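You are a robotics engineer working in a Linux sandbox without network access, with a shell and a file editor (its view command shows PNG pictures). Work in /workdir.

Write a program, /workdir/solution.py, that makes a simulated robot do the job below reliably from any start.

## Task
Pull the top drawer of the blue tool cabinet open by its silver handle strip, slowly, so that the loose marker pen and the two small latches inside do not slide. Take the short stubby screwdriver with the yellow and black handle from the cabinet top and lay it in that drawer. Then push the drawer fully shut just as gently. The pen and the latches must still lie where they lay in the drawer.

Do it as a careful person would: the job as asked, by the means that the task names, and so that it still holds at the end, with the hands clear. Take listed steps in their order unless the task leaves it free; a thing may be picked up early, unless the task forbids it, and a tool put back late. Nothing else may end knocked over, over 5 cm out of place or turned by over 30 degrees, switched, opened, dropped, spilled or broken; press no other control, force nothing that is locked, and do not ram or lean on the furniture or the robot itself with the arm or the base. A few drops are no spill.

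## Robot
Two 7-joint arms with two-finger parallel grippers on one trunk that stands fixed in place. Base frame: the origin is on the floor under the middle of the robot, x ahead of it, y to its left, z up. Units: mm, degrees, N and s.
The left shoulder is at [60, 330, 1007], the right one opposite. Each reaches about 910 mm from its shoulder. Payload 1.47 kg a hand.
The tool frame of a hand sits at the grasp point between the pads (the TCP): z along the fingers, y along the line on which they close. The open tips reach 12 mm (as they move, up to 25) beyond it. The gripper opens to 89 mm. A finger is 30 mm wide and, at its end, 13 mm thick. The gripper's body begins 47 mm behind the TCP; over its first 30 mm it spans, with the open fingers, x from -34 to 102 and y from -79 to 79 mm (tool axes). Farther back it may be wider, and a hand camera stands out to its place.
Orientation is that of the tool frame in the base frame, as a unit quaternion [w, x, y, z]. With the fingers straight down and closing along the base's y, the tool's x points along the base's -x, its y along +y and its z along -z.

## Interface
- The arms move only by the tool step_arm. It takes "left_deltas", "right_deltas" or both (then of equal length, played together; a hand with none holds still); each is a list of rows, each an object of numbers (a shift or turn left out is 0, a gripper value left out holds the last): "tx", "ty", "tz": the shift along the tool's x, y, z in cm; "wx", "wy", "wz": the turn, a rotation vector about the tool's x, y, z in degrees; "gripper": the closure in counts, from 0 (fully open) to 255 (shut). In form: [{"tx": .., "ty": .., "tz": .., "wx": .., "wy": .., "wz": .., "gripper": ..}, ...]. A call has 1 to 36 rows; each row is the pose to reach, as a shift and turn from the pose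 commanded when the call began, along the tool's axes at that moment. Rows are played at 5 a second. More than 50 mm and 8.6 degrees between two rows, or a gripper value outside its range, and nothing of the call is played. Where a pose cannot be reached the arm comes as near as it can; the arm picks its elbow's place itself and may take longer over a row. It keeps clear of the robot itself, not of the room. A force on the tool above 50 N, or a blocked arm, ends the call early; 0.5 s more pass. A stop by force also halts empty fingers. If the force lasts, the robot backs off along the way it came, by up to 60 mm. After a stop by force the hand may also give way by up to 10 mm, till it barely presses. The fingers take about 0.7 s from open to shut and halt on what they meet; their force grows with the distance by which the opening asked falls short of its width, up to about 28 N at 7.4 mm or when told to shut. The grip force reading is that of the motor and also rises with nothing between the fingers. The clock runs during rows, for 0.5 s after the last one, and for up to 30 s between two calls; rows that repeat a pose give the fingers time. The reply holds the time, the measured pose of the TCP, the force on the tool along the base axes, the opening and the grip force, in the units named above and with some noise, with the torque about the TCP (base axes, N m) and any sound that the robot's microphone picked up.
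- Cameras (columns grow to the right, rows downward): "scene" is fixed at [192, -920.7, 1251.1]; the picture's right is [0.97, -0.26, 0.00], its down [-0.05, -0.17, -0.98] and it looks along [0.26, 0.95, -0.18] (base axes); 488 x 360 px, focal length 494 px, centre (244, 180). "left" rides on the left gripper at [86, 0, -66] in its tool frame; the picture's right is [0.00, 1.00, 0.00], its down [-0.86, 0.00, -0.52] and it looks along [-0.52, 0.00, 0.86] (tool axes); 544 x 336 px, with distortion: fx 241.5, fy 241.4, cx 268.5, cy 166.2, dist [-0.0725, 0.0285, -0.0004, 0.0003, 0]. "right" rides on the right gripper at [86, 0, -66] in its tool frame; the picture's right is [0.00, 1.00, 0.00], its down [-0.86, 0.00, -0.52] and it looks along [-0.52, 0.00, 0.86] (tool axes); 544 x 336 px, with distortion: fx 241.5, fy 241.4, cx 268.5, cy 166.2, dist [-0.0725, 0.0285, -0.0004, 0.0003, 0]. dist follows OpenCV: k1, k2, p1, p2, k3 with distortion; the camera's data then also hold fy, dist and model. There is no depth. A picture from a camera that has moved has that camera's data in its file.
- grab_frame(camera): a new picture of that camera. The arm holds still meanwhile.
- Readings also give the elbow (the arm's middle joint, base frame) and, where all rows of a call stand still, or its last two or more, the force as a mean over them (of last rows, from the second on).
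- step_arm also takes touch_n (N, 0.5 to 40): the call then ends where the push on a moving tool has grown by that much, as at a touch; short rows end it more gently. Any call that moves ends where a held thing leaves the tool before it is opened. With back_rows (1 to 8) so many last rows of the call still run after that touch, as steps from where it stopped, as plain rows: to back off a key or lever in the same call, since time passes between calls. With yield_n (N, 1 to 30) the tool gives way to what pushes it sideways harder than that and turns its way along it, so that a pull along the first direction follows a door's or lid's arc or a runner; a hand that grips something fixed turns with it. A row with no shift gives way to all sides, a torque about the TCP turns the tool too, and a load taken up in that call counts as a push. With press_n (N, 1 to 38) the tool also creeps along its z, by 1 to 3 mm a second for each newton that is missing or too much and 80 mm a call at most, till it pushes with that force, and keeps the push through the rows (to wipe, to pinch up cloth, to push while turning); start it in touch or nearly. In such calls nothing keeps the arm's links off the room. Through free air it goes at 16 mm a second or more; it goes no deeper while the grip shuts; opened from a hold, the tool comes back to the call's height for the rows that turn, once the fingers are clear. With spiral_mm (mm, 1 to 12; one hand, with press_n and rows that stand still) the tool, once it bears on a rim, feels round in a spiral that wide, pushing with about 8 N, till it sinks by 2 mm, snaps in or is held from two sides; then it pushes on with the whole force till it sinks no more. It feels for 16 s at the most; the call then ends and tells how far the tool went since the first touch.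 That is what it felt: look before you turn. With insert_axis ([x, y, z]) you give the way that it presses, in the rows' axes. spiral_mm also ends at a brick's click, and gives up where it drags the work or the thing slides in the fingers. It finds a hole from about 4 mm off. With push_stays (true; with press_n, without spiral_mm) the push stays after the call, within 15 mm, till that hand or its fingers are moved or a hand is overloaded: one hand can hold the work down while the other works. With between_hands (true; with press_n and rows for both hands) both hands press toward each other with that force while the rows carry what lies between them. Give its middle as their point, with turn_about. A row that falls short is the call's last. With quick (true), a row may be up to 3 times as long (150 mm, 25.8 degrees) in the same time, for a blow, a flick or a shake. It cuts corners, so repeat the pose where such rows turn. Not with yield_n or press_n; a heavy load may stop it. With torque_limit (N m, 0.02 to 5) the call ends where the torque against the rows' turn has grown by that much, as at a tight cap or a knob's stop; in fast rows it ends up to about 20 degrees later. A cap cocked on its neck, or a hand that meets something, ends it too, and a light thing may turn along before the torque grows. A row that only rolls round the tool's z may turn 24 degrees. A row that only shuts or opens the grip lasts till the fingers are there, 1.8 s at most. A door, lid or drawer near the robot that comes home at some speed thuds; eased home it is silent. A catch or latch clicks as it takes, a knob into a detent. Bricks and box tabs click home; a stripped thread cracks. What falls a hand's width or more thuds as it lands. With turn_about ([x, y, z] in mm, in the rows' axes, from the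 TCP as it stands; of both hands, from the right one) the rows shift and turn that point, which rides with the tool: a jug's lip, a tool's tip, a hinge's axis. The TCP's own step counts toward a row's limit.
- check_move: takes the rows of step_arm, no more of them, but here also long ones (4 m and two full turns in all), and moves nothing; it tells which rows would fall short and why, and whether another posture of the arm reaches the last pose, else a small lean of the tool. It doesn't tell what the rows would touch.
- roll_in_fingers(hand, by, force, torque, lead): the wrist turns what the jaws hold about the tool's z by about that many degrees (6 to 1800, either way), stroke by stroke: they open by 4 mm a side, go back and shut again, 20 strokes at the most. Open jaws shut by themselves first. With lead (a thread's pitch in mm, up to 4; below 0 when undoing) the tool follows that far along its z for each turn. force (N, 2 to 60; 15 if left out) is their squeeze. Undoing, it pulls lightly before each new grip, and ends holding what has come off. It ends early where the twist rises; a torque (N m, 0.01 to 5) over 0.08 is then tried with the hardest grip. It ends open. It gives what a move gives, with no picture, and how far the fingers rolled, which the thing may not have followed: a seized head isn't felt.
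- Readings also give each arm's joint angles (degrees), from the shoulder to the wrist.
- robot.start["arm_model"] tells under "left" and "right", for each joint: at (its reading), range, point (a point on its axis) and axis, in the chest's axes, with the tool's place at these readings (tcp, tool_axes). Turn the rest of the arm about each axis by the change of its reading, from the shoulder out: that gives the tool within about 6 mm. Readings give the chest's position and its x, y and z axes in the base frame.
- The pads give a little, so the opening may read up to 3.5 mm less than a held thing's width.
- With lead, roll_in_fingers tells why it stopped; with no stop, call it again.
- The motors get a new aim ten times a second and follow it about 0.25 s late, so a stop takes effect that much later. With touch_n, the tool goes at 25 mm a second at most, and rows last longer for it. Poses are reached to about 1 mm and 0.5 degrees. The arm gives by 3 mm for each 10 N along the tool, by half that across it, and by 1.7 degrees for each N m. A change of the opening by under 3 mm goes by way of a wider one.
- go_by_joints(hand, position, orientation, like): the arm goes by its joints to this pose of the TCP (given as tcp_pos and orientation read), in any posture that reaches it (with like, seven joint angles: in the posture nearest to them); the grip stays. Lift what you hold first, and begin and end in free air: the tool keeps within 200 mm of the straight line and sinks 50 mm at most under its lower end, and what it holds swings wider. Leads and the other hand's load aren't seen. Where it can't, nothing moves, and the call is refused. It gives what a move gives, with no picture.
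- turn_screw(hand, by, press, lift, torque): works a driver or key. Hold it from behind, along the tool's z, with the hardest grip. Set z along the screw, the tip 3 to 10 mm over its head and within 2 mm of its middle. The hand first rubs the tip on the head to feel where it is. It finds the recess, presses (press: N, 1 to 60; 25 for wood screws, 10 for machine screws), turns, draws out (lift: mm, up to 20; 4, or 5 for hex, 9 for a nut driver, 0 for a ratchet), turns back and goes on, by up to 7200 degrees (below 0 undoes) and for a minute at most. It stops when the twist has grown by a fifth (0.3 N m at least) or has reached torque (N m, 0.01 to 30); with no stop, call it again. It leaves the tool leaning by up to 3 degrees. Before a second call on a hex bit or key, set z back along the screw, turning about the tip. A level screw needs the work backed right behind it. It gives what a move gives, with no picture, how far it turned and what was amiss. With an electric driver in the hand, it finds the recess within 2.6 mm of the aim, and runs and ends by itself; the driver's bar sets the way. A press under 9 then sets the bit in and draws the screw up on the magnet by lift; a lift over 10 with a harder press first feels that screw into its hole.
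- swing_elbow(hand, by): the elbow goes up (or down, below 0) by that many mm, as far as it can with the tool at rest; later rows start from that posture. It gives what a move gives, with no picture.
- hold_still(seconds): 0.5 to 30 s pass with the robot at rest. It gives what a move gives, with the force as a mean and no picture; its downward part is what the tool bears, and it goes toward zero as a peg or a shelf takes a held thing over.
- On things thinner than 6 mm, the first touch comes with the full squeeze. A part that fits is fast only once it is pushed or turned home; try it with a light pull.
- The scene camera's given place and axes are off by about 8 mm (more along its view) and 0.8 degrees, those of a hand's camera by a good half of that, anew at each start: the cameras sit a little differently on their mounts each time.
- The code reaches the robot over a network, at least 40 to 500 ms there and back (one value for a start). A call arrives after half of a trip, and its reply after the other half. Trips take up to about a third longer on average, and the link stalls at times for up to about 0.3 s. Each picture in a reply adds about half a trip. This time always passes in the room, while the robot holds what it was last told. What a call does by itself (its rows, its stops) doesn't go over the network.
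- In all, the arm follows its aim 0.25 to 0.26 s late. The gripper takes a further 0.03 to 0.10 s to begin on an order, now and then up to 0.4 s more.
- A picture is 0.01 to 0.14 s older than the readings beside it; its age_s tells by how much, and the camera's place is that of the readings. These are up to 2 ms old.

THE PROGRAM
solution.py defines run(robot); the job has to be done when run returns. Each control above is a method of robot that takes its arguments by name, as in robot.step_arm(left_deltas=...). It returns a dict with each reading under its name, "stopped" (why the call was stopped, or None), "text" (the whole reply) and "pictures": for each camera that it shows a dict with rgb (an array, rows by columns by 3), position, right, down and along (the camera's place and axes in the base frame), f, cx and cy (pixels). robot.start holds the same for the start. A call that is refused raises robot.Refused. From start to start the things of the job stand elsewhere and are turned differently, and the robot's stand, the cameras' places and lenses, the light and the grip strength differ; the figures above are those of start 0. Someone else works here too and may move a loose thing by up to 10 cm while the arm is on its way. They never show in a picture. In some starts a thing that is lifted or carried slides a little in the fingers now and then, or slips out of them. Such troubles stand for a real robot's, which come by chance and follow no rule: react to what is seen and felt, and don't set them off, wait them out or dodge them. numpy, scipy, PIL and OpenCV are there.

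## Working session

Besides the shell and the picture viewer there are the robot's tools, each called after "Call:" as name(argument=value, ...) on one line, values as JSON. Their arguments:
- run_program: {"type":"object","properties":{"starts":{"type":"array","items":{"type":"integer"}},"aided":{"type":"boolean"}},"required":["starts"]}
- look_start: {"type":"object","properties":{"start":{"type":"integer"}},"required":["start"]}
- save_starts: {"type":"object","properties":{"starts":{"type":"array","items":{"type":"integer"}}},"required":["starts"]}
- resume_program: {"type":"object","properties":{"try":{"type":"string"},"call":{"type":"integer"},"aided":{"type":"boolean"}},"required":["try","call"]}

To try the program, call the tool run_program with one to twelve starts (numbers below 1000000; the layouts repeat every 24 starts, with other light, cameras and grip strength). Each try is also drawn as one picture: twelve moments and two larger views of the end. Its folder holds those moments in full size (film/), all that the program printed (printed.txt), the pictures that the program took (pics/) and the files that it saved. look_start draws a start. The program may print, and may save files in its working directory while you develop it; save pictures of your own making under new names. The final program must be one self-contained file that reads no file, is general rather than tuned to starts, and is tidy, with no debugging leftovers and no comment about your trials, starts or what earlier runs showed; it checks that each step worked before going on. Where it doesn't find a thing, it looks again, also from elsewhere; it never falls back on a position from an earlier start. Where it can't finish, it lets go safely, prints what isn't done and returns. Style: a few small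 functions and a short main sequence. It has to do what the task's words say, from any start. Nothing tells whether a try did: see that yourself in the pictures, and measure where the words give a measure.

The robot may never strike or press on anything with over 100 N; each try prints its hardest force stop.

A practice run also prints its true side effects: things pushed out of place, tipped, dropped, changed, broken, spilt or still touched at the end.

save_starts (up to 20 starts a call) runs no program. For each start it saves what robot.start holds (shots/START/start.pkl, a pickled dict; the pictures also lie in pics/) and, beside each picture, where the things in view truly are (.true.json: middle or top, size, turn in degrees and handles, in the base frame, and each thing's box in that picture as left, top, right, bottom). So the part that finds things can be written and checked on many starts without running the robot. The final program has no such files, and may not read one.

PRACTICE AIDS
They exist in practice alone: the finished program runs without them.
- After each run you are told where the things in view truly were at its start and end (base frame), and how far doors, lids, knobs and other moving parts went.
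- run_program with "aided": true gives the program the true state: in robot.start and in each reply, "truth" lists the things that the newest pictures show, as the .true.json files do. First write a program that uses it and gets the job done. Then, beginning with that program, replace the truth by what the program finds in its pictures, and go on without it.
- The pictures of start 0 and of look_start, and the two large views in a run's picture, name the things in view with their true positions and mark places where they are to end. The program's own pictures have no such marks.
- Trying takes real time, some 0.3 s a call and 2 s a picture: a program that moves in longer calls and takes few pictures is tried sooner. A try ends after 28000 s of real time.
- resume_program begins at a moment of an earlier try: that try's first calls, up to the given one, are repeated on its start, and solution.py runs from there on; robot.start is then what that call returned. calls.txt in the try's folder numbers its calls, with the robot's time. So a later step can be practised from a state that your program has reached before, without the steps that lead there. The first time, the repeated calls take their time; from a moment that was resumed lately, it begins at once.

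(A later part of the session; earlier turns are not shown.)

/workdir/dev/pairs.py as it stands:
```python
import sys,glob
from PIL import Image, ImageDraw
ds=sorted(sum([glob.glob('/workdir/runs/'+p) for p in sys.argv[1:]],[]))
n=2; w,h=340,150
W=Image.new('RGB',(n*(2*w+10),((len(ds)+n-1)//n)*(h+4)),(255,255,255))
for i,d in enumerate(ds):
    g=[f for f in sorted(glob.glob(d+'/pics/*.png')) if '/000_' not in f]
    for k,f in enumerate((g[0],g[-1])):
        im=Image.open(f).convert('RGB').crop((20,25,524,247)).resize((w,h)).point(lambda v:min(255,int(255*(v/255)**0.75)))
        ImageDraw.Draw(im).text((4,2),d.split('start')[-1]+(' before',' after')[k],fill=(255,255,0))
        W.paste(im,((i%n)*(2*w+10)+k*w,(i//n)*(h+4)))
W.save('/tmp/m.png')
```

Call:
run_program(starts=[720012,720037,720062,720087,720112,720137,720162,720187,720212,720237,720262,720287])

```text
start 720012: the program ran to its end; ended at 218 s after 74 calls; force stops 0; side effects: none; picture: runs/030_start720012/film.png
truly, at the start (base frame, mm): top tool cabinet drawer middle [646.0, 50.0, 872.0], slid to 0.0 (shut 0.0, open 375.0); stubby screwdriver middle [831.0, -16.0, 976.0], turned -122.0 degrees; hex key middle [617.0, -190.0, 962.0], turned -84.0 degrees
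truly, at the end (base frame, mm): top tool cabinet drawer middle [646.0, 50.0, 872.0], slid to 0.0 (shut 0.0, open 375.0); stubby screwdriver middle [679.0, 85.0, 869.0], turned -142.0 degrees
truly, parts that move: top tool cabinet drawer slides from 0 (shut) to 375 (open) mm: 0 at the start, 0 to 239.5 on the way, 0 at the end; second tool cabinet drawer slides from 0 (shut) to 375 (open) mm: 0 at the start, 0 to 0 on the way, 0 at the end; third tool cabinet drawer slides from 0 (shut) to 375 (open) mm: 0 at the start, 0 to 0 on the way, 0 at the end; fourth tool cabinet drawer slides from 0 (shut) to 375 (open) mm: 0 at the start, 0 to 0 on the way, 0 at the end
Done.

start 720037: the program ran to its end; ended at 208 s after 74 calls; force stops 0; side effects: none; picture: runs/030_start720037/film.png
truly, at the start (base frame, mm): top tool cabinet drawer middle [696.0, 0.0, 872.0], slid to 0.0 (shut 0.0, open 375.0); stubby screwdriver middle [643.0, 86.0, 976.0], turned -168.0 degrees; hex key middle [667.0, -28.0, 962.0], turned -84.0 degrees
truly, at the end (base frame, mm): top tool cabinet drawer middle [696.0, 0.0, 872.0], slid to -0.0 (shut 0.0, open 375.0); stubby screwdriver middle [679.0, 76.0, 869.0], turned -139.0 degrees; latch middle [676.0, -107.0, 859.0], turned -85.0 degrees; latch middle [767.0, -254.0, 859.0], turned -154.0 degrees
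truly, parts that move: top tool cabinet drawer slides from 0 (shut) to 375 (open) mm: 0 at the start, 0 to 237.3 on the way, -0 at the end; second tool cabinet drawer slides from 0 (shut) to 375 (open) mm: 0 at the start, 0 to 0 on the way, 0 at the end; third tool cabinet drawer slides from 0 (shut) to 375 (open) mm: 0 at the start, 0 to 0 on the way, 0 at the end; fourth tool cabinet drawer slides from 0 (shut) to 375 (open) mm: 0 at the start, 0 to 0 on the way, 0 at the end
Done.

start 720062: the program ran to its end; ended at 210 s after 74 calls; force stops 0; side effects: none; picture: runs/030_start720062/film.png
truly, at the start (base frame, mm): top tool cabinet drawer middle [646.0, -100.0, 872.0], slid to 0.0 (shut 0.0, open 375.0); stubby screwdriver middle [636.0, -94.0, 976.0], turned -102.0 degrees; hex key middle [584.0, -160.0, 962.0], turned -84.0 degrees
truly, at the end (base frame, mm): top tool cabinet drawer middle [646.0, -100.0, 872.0], slid to 0.0 (shut 0.0, open 375.0); latch middle [567.0, -304.0, 859.0], turned -139.0 degrees; latch middle [661.0, -351.0, 859.0], turned -14.0 degrees; marker pen middle [718.0, 56.0, 861.0], turned -73.0 degrees
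truly, parts that move: top tool cabinet drawer slides from 0 (shut) to 375 (open) mm: 0 at the start, 0 to 237.9 on the way, 0 at the end; second tool cabinet drawer slides from 0 (shut) to 375 (open) mm: 0 at the start, 0 to 0 on the way, 0 at the end; third tool cabinet drawer slides from 0 (shut) to 375 (open) mm: 0 at the start, 0 to 0 on the way, 0 at the end; fourth tool cabinet drawer slides from 0 (shut) to 375 (open) mm: 0 at the start, 0 to 0 on the way, 0 at the end
Done.

start 720087: the program ran to its end; ended at 257 s after 90 calls; force stops 0; side effects: none; picture: runs/030_start720087/film.png
truly, at the start (base frame, mm): top tool cabinet drawer middle [696.0, 0.0, 872.0], slid to 0.0 (shut 0.0, open 375.0); stubby screwdriver middle [679.0, 94.0, 976.0], turned -17.0 degrees; hex key middle [667.0, -150.0, 962.0], turned -84.0 degrees
truly, at the end (base frame, mm): top tool cabinet drawer middle [696.0, 0.0, 872.0], slid to 0.0 (shut 0.0, open 375.0); stubby screwdriver middle [714.0, 23.0, 862.0], turned 171.0 degrees; latch middle [719.0, -83.0, 859.0], turned 85.0 degrees; latch middle [642.0, -263.0, 859.0], turned -50.0 degrees; marker pen middle [814.0, 105.0, 861.0], turned -1.0 degrees
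truly, parts that move: top tool cabinet drawer slides from 0 (shut) to 375 (open) mm: 0 at the start, 0 to 237.2 on the way, 0 at the end; second tool cabinet drawer slides from 0 (shut) to 375 (open) mm: 0 at the start, 0 to 0 on the way, 0 at the end; third tool cabinet drawer slides from 0 (shut) to 375 (open) mm: 0 at the start, 0 to 0 on the way, 0 at the end; fourth tool cabinet drawer slides from 0 (shut) to 375 (open) mm: 0 at the start, 0 to 0 on the way, 0 at the end
The screwdriver slipped out of the fingers.
Done.

start 720112: the program ran to its end; ended at 212 s after 74 calls; force stops 0; side effects: none; picture: runs/030_start720112/film.png
truly, at the start (base frame, mm): top tool cabinet drawer middle [646.0, -50.0, 872.0], slid to 0.0 (shut 0.0, open 375.0); stubby screwdriver middle [597.0, -93.0, 976.0], turned 27.0 degrees; hex key middle [685.0, -110.0, 962.0], turned -84.0 degrees
truly, at the end (base frame, mm): top tool cabinet drawer middle [646.0, -50.0, 872.0], slid to -0.0 (shut 0.0, open 375.0); stubby screwdriver middle [643.0, 53.0, 869.0], turned 41.0 degrees; latch middle [680.0, -154.0, 859.0], turned 140.0 degrees; latch middle [635.0, -309.0, 859.0], turned -57.0 degrees
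truly, parts that move: top tool cabinet drawer slides from 0 (shut) to 375 (open) mm: 0 at the start, 0 to 238.3 on the way, -0 at the end; second tool cabinet drawer slides from 0 (shut) to 375 (open) mm: 0 at the start, 0 to 0 on the way, 0 at the end; third tool cabinet drawer slides from 0 (shut) to 375 (open) mm: 0 at the start, 0 to 0 on the way, 0 at the end; fourth tool cabinet drawer slides from 0 (shut) to 375 (open) mm: 0 at the start, 0 to 0 on the way, 0 at the end
Done.

start 720137: the program ran to its end; ended at 211 s after 74 calls; force stops 0; side effects: none; picture: runs/030_start720137/film.png
truly, at the start (base frame, mm): top tool cabinet drawer middle [646.0, -50.0, 872.0], slid to 0.0 (shut 0.0, open 375.0); stubby screwdriver middle [653.0, -187.0, 976.0], turned 77.0 degrees
truly, at the end (base frame, mm): top tool cabinet drawer middle [646.0, -50.0, 872.0], slid to 0.0 (shut 0.0, open 375.0); latch middle [610.0, -202.0, 859.0], turned 141.0 degrees; latch middle [786.0, -297.0, 859.0], turned 38.0 degrees
truly, parts that move: top tool cabinet drawer slides from 0 (shut) to 375 (open) mm: 0 at the start, 0 to 238.7 on the way, 0 at the end; second tool cabinet drawer slides from 0 (shut) to 375 (open) mm: 0 at the start, 0 to 0 on the way, 0 at the end; third tool cabinet drawer slides from 0 (shut) to 375 (open) mm: 0 at the start, 0 to 0 on the way, 0 at the end; fourth tool cabinet drawer slides from 0 (shut) to 375 (open) mm: 0 at the start, 0 to 0 on the way, 0 at the end
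Done.

start 720162: the program ran to its end; ended at 210 s after 72 calls; force stops 0; side effects: none; picture: runs/030_start720162/film.png
truly, at the start (base frame, mm): top tool cabinet drawer middle [696.0, 0.0, 872.0], slid to 0.0 (shut 0.0, open 375.0); stubby screwdriver middle [829.0, -144.0, 976.0], turned -39.0 degrees
truly, at the end (base frame, mm): top tool cabinet drawer middle [696.0, 0.0, 872.0], slid to 0.0 (shut 0.0, open 375.0); stubby screwdriver middle [741.0, 188.0, 869.0], turned 37.0 degrees
truly, parts that move: top tool cabinet drawer slides from 0 (shut) to 375 (open) mm: 0 at the start, 0 to 237.6 on the way, 0 at the end; second tool cabinet drawer slides from 0 (shut) to 375 (open) mm: 0 at the start, 0 to 0 on the way, 0 at the end; third tool cabinet drawer slides from 0 (shut) to 375 (open) mm: 0 at the start, 0 to 0 on the way, 0 at the end; fourth tool cabinet drawer slides from 0 (shut) to 375 (open) mm: 0 at the start, 0 to 0 on the way, 0 at the end
Done.

start 720187: the program ran to its end; ended at 217 s after 74 calls; force stops 0; side effects: none; picture: runs/030_start720187/film.png
truly, at the start (base frame, mm): top tool cabinet drawer middle [646.0, -50.0, 872.0], slid to 0.0 (shut 0.0, open 375.0); stubby screwdriver middle [647.0, -87.0, 976.0], turned -42.0 degrees; hex key middle [617.0, -224.0, 962.0], turned -84.0 degrees; flat screwdriver middle [748.0, -126.0, 975.0], turned -86.0 degrees
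truly, at the end (base frame, mm): top tool cabinet drawer middle [646.0, -50.0, 872.0], slid to 0.0 (shut 0.0, open 375.0); stubby screwdriver middle [684.0, 2.0, 869.0], turned 45.0 degrees; latch middle [613.0, -90.0, 859.0], turned -73.0 degrees; latch middle [642.0, -194.0, 859.0], turned 136.0 degrees; marker pen middle [642.0, 126.0, 861.0], turned -84.0 degrees
truly, parts that move: top tool cabinet drawer slides from 0 (shut) to 375 (open) mm: 0 at the start, 0 to 239.2 on the way, 0 at the end; second tool cabinet drawer slides from 0 (shut) to 375 (open) mm: 0 at the start, 0 to 0 on the way, 0 at the end; third tool cabinet drawer slides from 0 (shut) to 375 (open) mm: 0 at the start, 0 to 0 on the way, 0 at the end; fourth tool cabinet drawer slides from 0 (shut) to 375 (open) mm: 0 at the start, 0 to 0 on the way, 0 at the end
Done.

start 720212: the program ran to its end; ended at 234 s after 81 calls; force stops 0; side effects: none; picture: runs/030_start720212/film.png
truly, at the start (base frame, mm): top tool cabinet drawer middle [646.0, 0.0, 872.0], slid to 0.0 (shut 0.0, open 375.0); stubby screwdriver middle [642.0, 46.0, 976.0], turned -102.0 degrees; hex key middle [617.0, -238.0, 962.0], turned -84.0 degrees
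truly, at the end (base frame, mm): top tool cabinet drawer middle [646.0, 0.0, 872.0], slid to -0.0 (shut 0.0, open 375.0); stubby screwdriver middle [613.0, 175.0, 869.0], turned 137.0 degrees; latch middle [672.0, -137.0, 859.0], turned -146.0 degrees; latch middle [804.0, -259.0, 859.0], turned -151.0 degrees; marker pen middle [727.0, 68.0, 861.0], turned 73.0 degrees
truly, parts that move: top tool cabinet drawer slides from 0 (shut) to 375 (open) mm: 0 at the start, 0 to 238.3 on the way, -0 at the end; second tool cabinet drawer slides from 0 (shut) to 375 (open) mm: 0 at the start, 0 to 0 on the way, 0 at the end; third tool cabinet drawer slides from 0 (shut) to 375 (open) mm: 0 at the start, 0 to 0 on the way, 0 at the end; fourth tool cabinet drawer slides from 0 (shut) to 375 (open) mm: 0 at the start, 0 to 0 on the way, 0 at the end
Done.

start 720237: the program ran to its end; ended at 238 s after 82 calls; force stops 0; side effects: none; picture: runs/030_start720237/film.png
truly, at the start (base frame, mm): top tool cabinet drawer middle [646.0, -50.0, 872.0], slid to 0.0 (shut 0.0, open 375.0); stubby screwdriver middle [600.0, -2.0, 976.0], turned -154.0 degrees; hex key middle [617.0, -277.0, 962.0], turned -84.0 degrees
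truly, at the end (base frame, mm): top tool cabinet drawer middle [646.0, -50.0, 872.0], slid to -0.0 (shut 0.0, open 375.0); stubby screwdriver middle [650.0, 134.0, 868.0], turned -86.0 degrees; latch middle [633.0, -119.0, 859.0], turned -20.0 degrees; latch middle [570.0, -278.0, 859.0], turned 175.0 degrees; marker pen middle [615.0, 41.0, 861.0], turned -32.0 degrees
truly, parts that move: top tool cabinet drawer slides from 0 (shut) to 375 (open) mm: 0 at the start, 0 to 238.6 on the way, -0 at the end; second tool cabinet drawer slides from 0 (shut) to 375 (open) mm: 0 at the start, 0 to 0 on the way, 0 at the end; third tool cabinet drawer slides from 0 (shut) to 375 (open) mm: 0 at the start, 0 to 0 on the way, 0 at the end; fourth tool cabinet drawer slides from 0 (shut) to 375 (open) mm: 0 at the start, 0 to 0 on the way, 0 at the end
Done.

start 720262: the program ran to its end; ended at 208 s after 69 calls; force stops 0; side effects: none; picture: runs/030_start720262/film.png
truly, at the start (base frame, mm): top tool cabinet drawer middle [646.0, 0.0, 872.0], slid to 0.0 (shut 0.0, open 375.0); stubby screwdriver middle [651.0, -19.0, 976.0], turned -91.0 degrees; hex key middle [706.0, -60.0, 962.0], turned -84.0 degrees
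truly, at the end (base frame, mm): top tool cabinet drawer middle [646.0, 0.0, 872.0], slid to -0.0 (shut 0.0, open 375.0); latch middle [608.0, -165.0, 859.0], turned -105.0 degrees; latch middle [618.0, -271.0, 859.0], turned 89.0 degrees; marker pen middle [585.0, 214.0, 861.0], turned -76.0 degrees
truly, parts that move: top tool cabinet drawer slides from 0 (shut) to 375 (open) mm: 0 at the start, 0 to 237.8 on the way, -0 at the end; second tool cabinet drawer slides from 0 (shut) to 375 (open) mm: 0 at the start, 0 to 0 on the way, 0 at the end; third tool cabinet drawer slides from 0 (shut) to 375 (open) mm: 0 at the start, 0 to 0 on the way, 0 at the end; fourth tool cabinet drawer slides from 0 (shut) to 375 (open) mm: 0 at the start, 0 to 0 on the way, 0 at the end
The screwdriver slipped out of the fingers.
Not done: lay the screwdriver down by hand, as it lies in the drawer where it fell.

start 720287: the program ran to its end; ended at 213 s after 74 calls; force stops 0; side effects: none; picture: runs/030_start720287/film.png
truly, at the start (base frame, mm): top tool cabinet drawer middle [646.0, -50.0, 872.0], slid to 0.0 (shut 0.0, open 375.0); stubby screwdriver middle [738.0, 44.0, 976.0], turned 83.0 degrees; hex key middle [617.0, -226.0, 962.0], turned -84.0 degrees
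truly, at the end (base frame, mm): top tool cabinet drawer middle [646.0, -50.0, 872.0], slid to 0.0 (shut 0.0, open 375.0); latch middle [606.0, -106.0, 859.0], turned -131.0 degrees; latch middle [693.0, -214.0, 859.0], turned 82.0 degrees; marker pen middle [624.0, 70.0, 861.0], turned 55.0 degrees
truly, parts that move: top tool cabinet drawer slides from 0 (shut) to 375 (open) mm: 0 at the start, 0 to 238.5 on the way, 0 at the end; second tool cabinet drawer slides from 0 (shut) to 375 (open) mm: 0 at the start, 0 to 0 on the way, 0 at the end; third tool cabinet drawer slides from 0 (shut) to 375 (open) mm: 0 at the start, 0 to 0 on the way, 0 at the end; fourth tool cabinet drawer slides from 0 (shut) to 375 (open) mm: 0 at the start, 0 to 0 on the way, 0 at the end
Done.
```

```bash
cd /workdir; python3 dev/pairs.py '029*'; cp /tmp/m.png /tmp/m29.png; python3 dev/pairs.py '030*'; cp /tmp/m.png /tmp/m30.png; md5sum solution.py dev/solution_028.py; for s in 028_start257 029_start485 029_start486 030_start720087 030_start720262; do echo $s; ls runs/$s/pics | grep png | tr '\n' ' '; echo; done
```

```text
fe5d7f0b0b6faf3423fe7d2a7f395d3a  solution.py
fe5d7f0b0b6faf3423fe7d2a7f395d3a  dev/solution_028.py
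028_start257
000_left.png 000_right.png 000_scene.png 034_left.png 038_right.png 040_right.png 044_right.png 049_right.png 055_right.png 060_right.png 065_right.png 073_right.png 076_right.png 080_right.png 085_right.png 100_right.png 
029_start485
000_left.png 000_right.png 000_scene.png 033_right.png 037_left.png 039_left.png 043_left.png 048_left.png 052_left.png 057_left.png 069_left.png 073_left.png 078_left.png 085_left.png 089_left.png 094_left.png 105_left.png 
029_start486
000_left.png 000_right.png 000_scene.png 034_left.png 038_right.png 040_right.png 045_left.png 051_left.png 060_left.png 062_left.png 066_left.png 071_left.png 087_left.png 
030_start720087
000_left.png 000_right.png 000_scene.png 033_right.png 035_right.png 038_right.png 043_left.png 049_left.png 058_left.png 061_left.png 066_right.png 071_right.png 088_right.png 
030_start720262
000_left.png 000_right.png 000_scene.png 033_left.png 036_right.png 039_right.png 043_right.png 048_right.png 059_right.png 
```

View /tmp/m29.png

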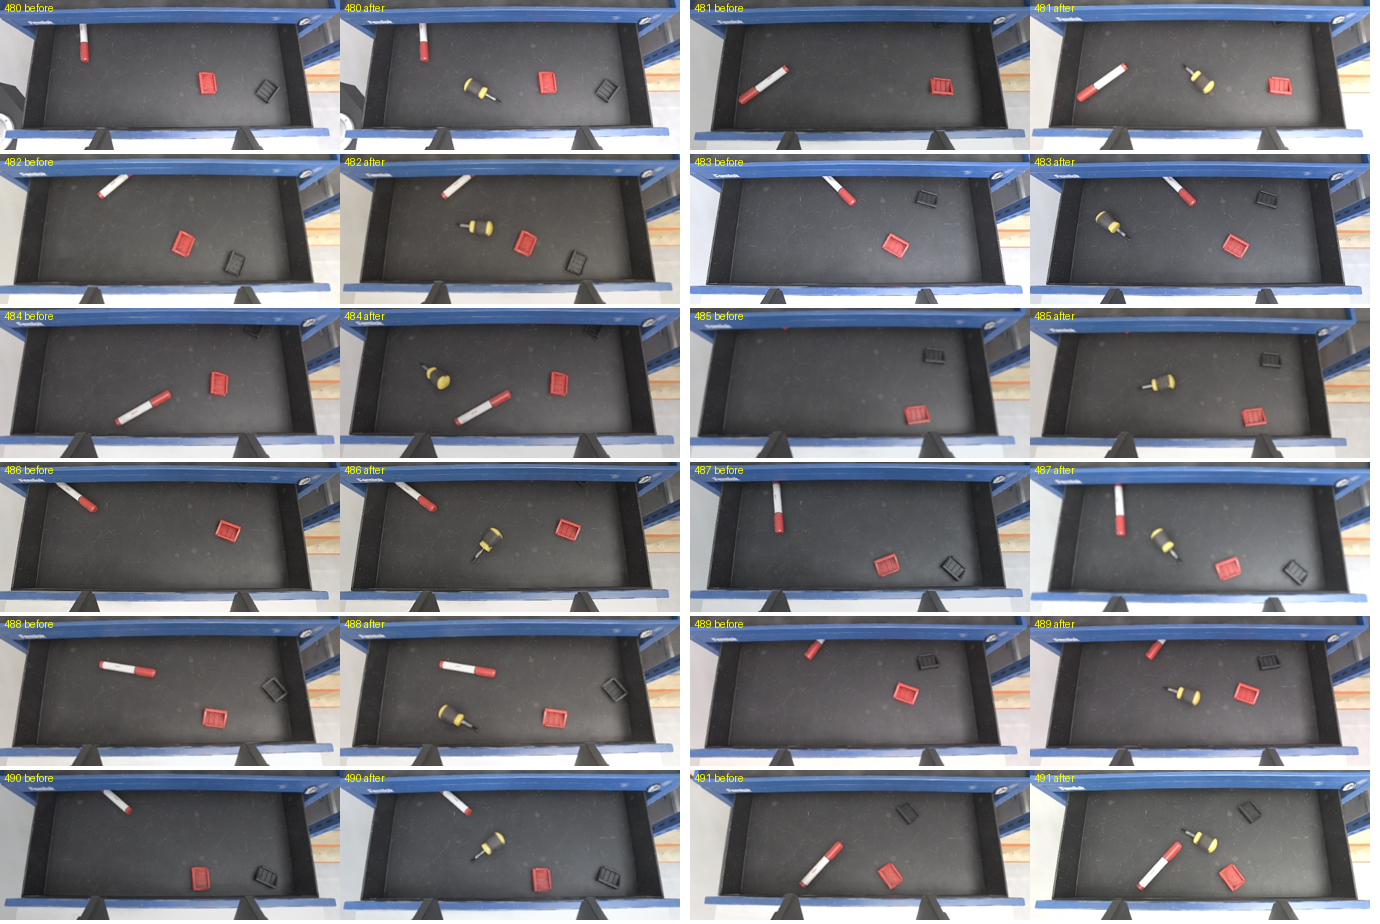

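View /tmp/m30.png

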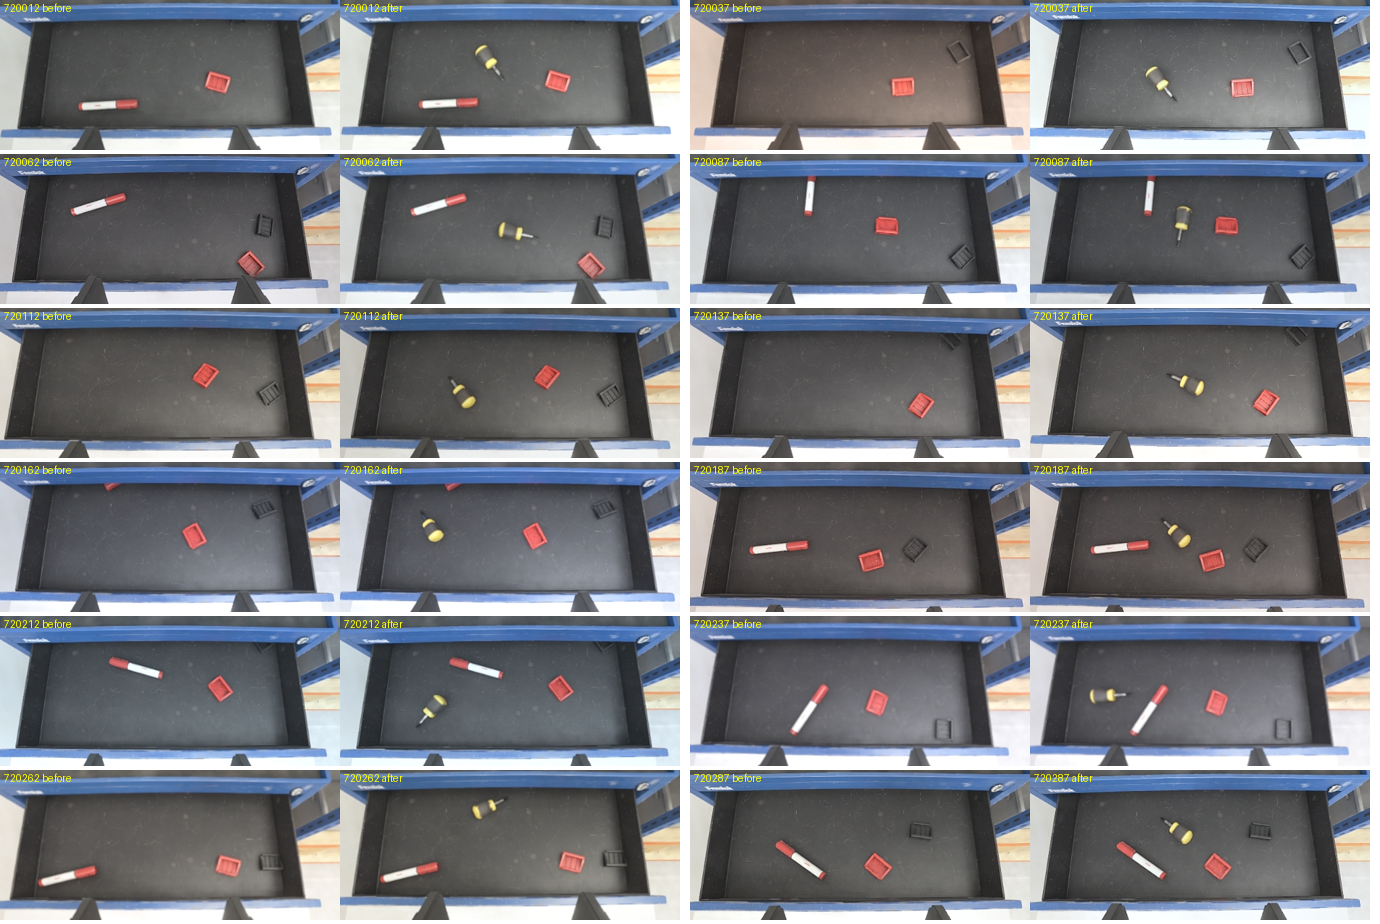

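View /workdir/runs/030_start720287/film.png

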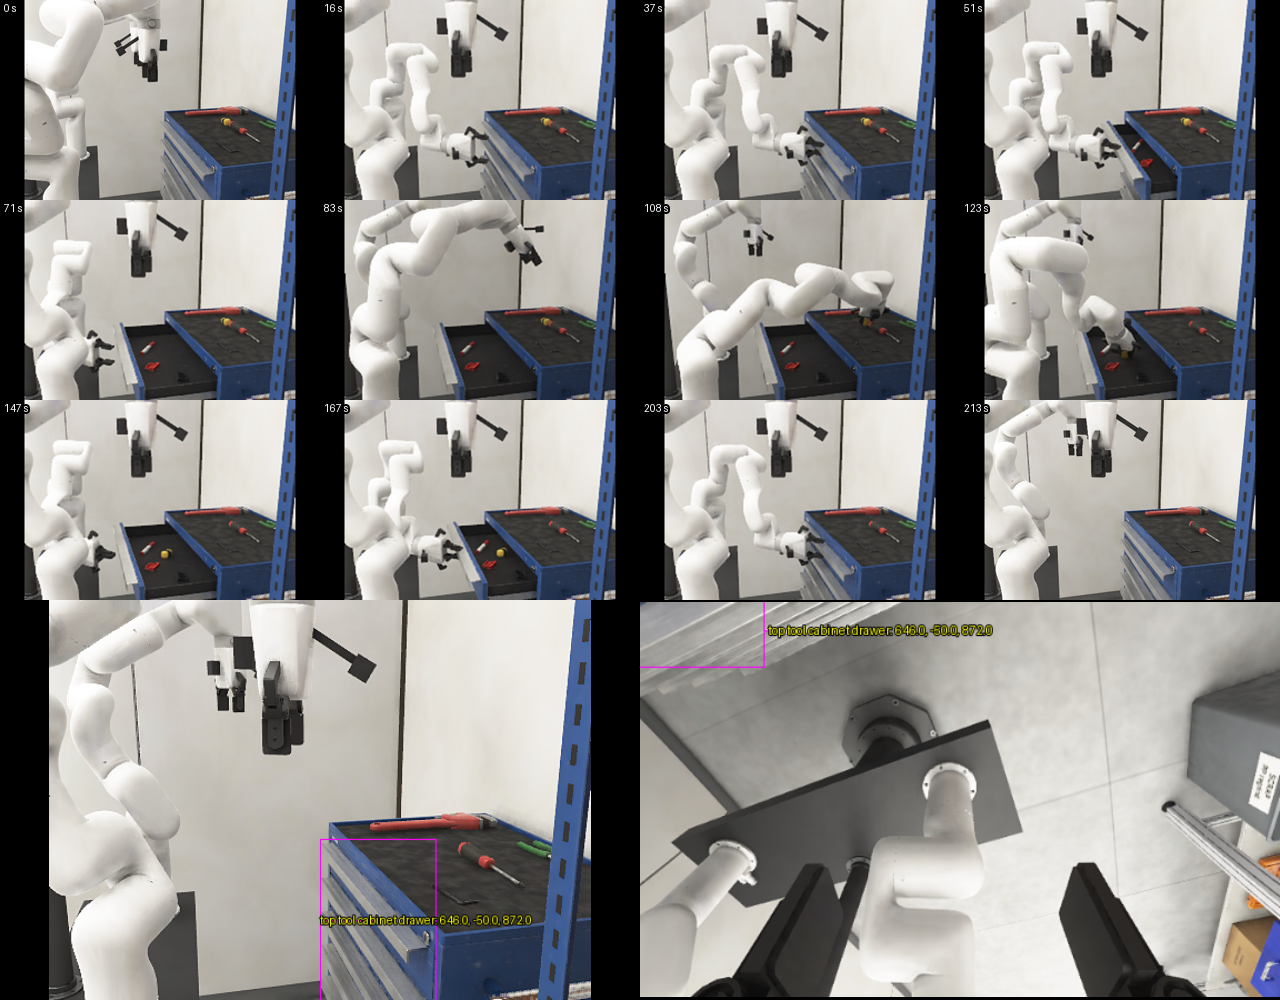

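```bash
cd /workdir; grep -c . solution.py; grep -n "print(\|^import\|^from" solution.py; grep -L "Done\.$" runs/02[89]*/printed.txt runs/030*/printed.txt; grep -c slipped runs/02[89]*/printed.txt runs/030*/printed.txt | grep -v ":0"
```

```text
699
6:import contextlib
7:import itertools
9:import cv2
10:import numpy as np
11:from scipy import ndimage
12:from scipy.optimize import least_squares
13:from scipy.spatial.transform import Rotation
794:        print("The screwdriver slipped out of the fingers.")
861:        print(f"Stopped: {trouble}.")
865:    print(f"Not done: {'; '.join(to_do)}." if to_do else "Done.")
runs/030_start720262/printed.txt
runs/028_start257/printed.txt:1
runs/029_start485/printed.txt:2
runs/029_start486/printed.txt:1
runs/030_start720087/printed.txt:1
runs/030_start720262/printed.txt:1
```

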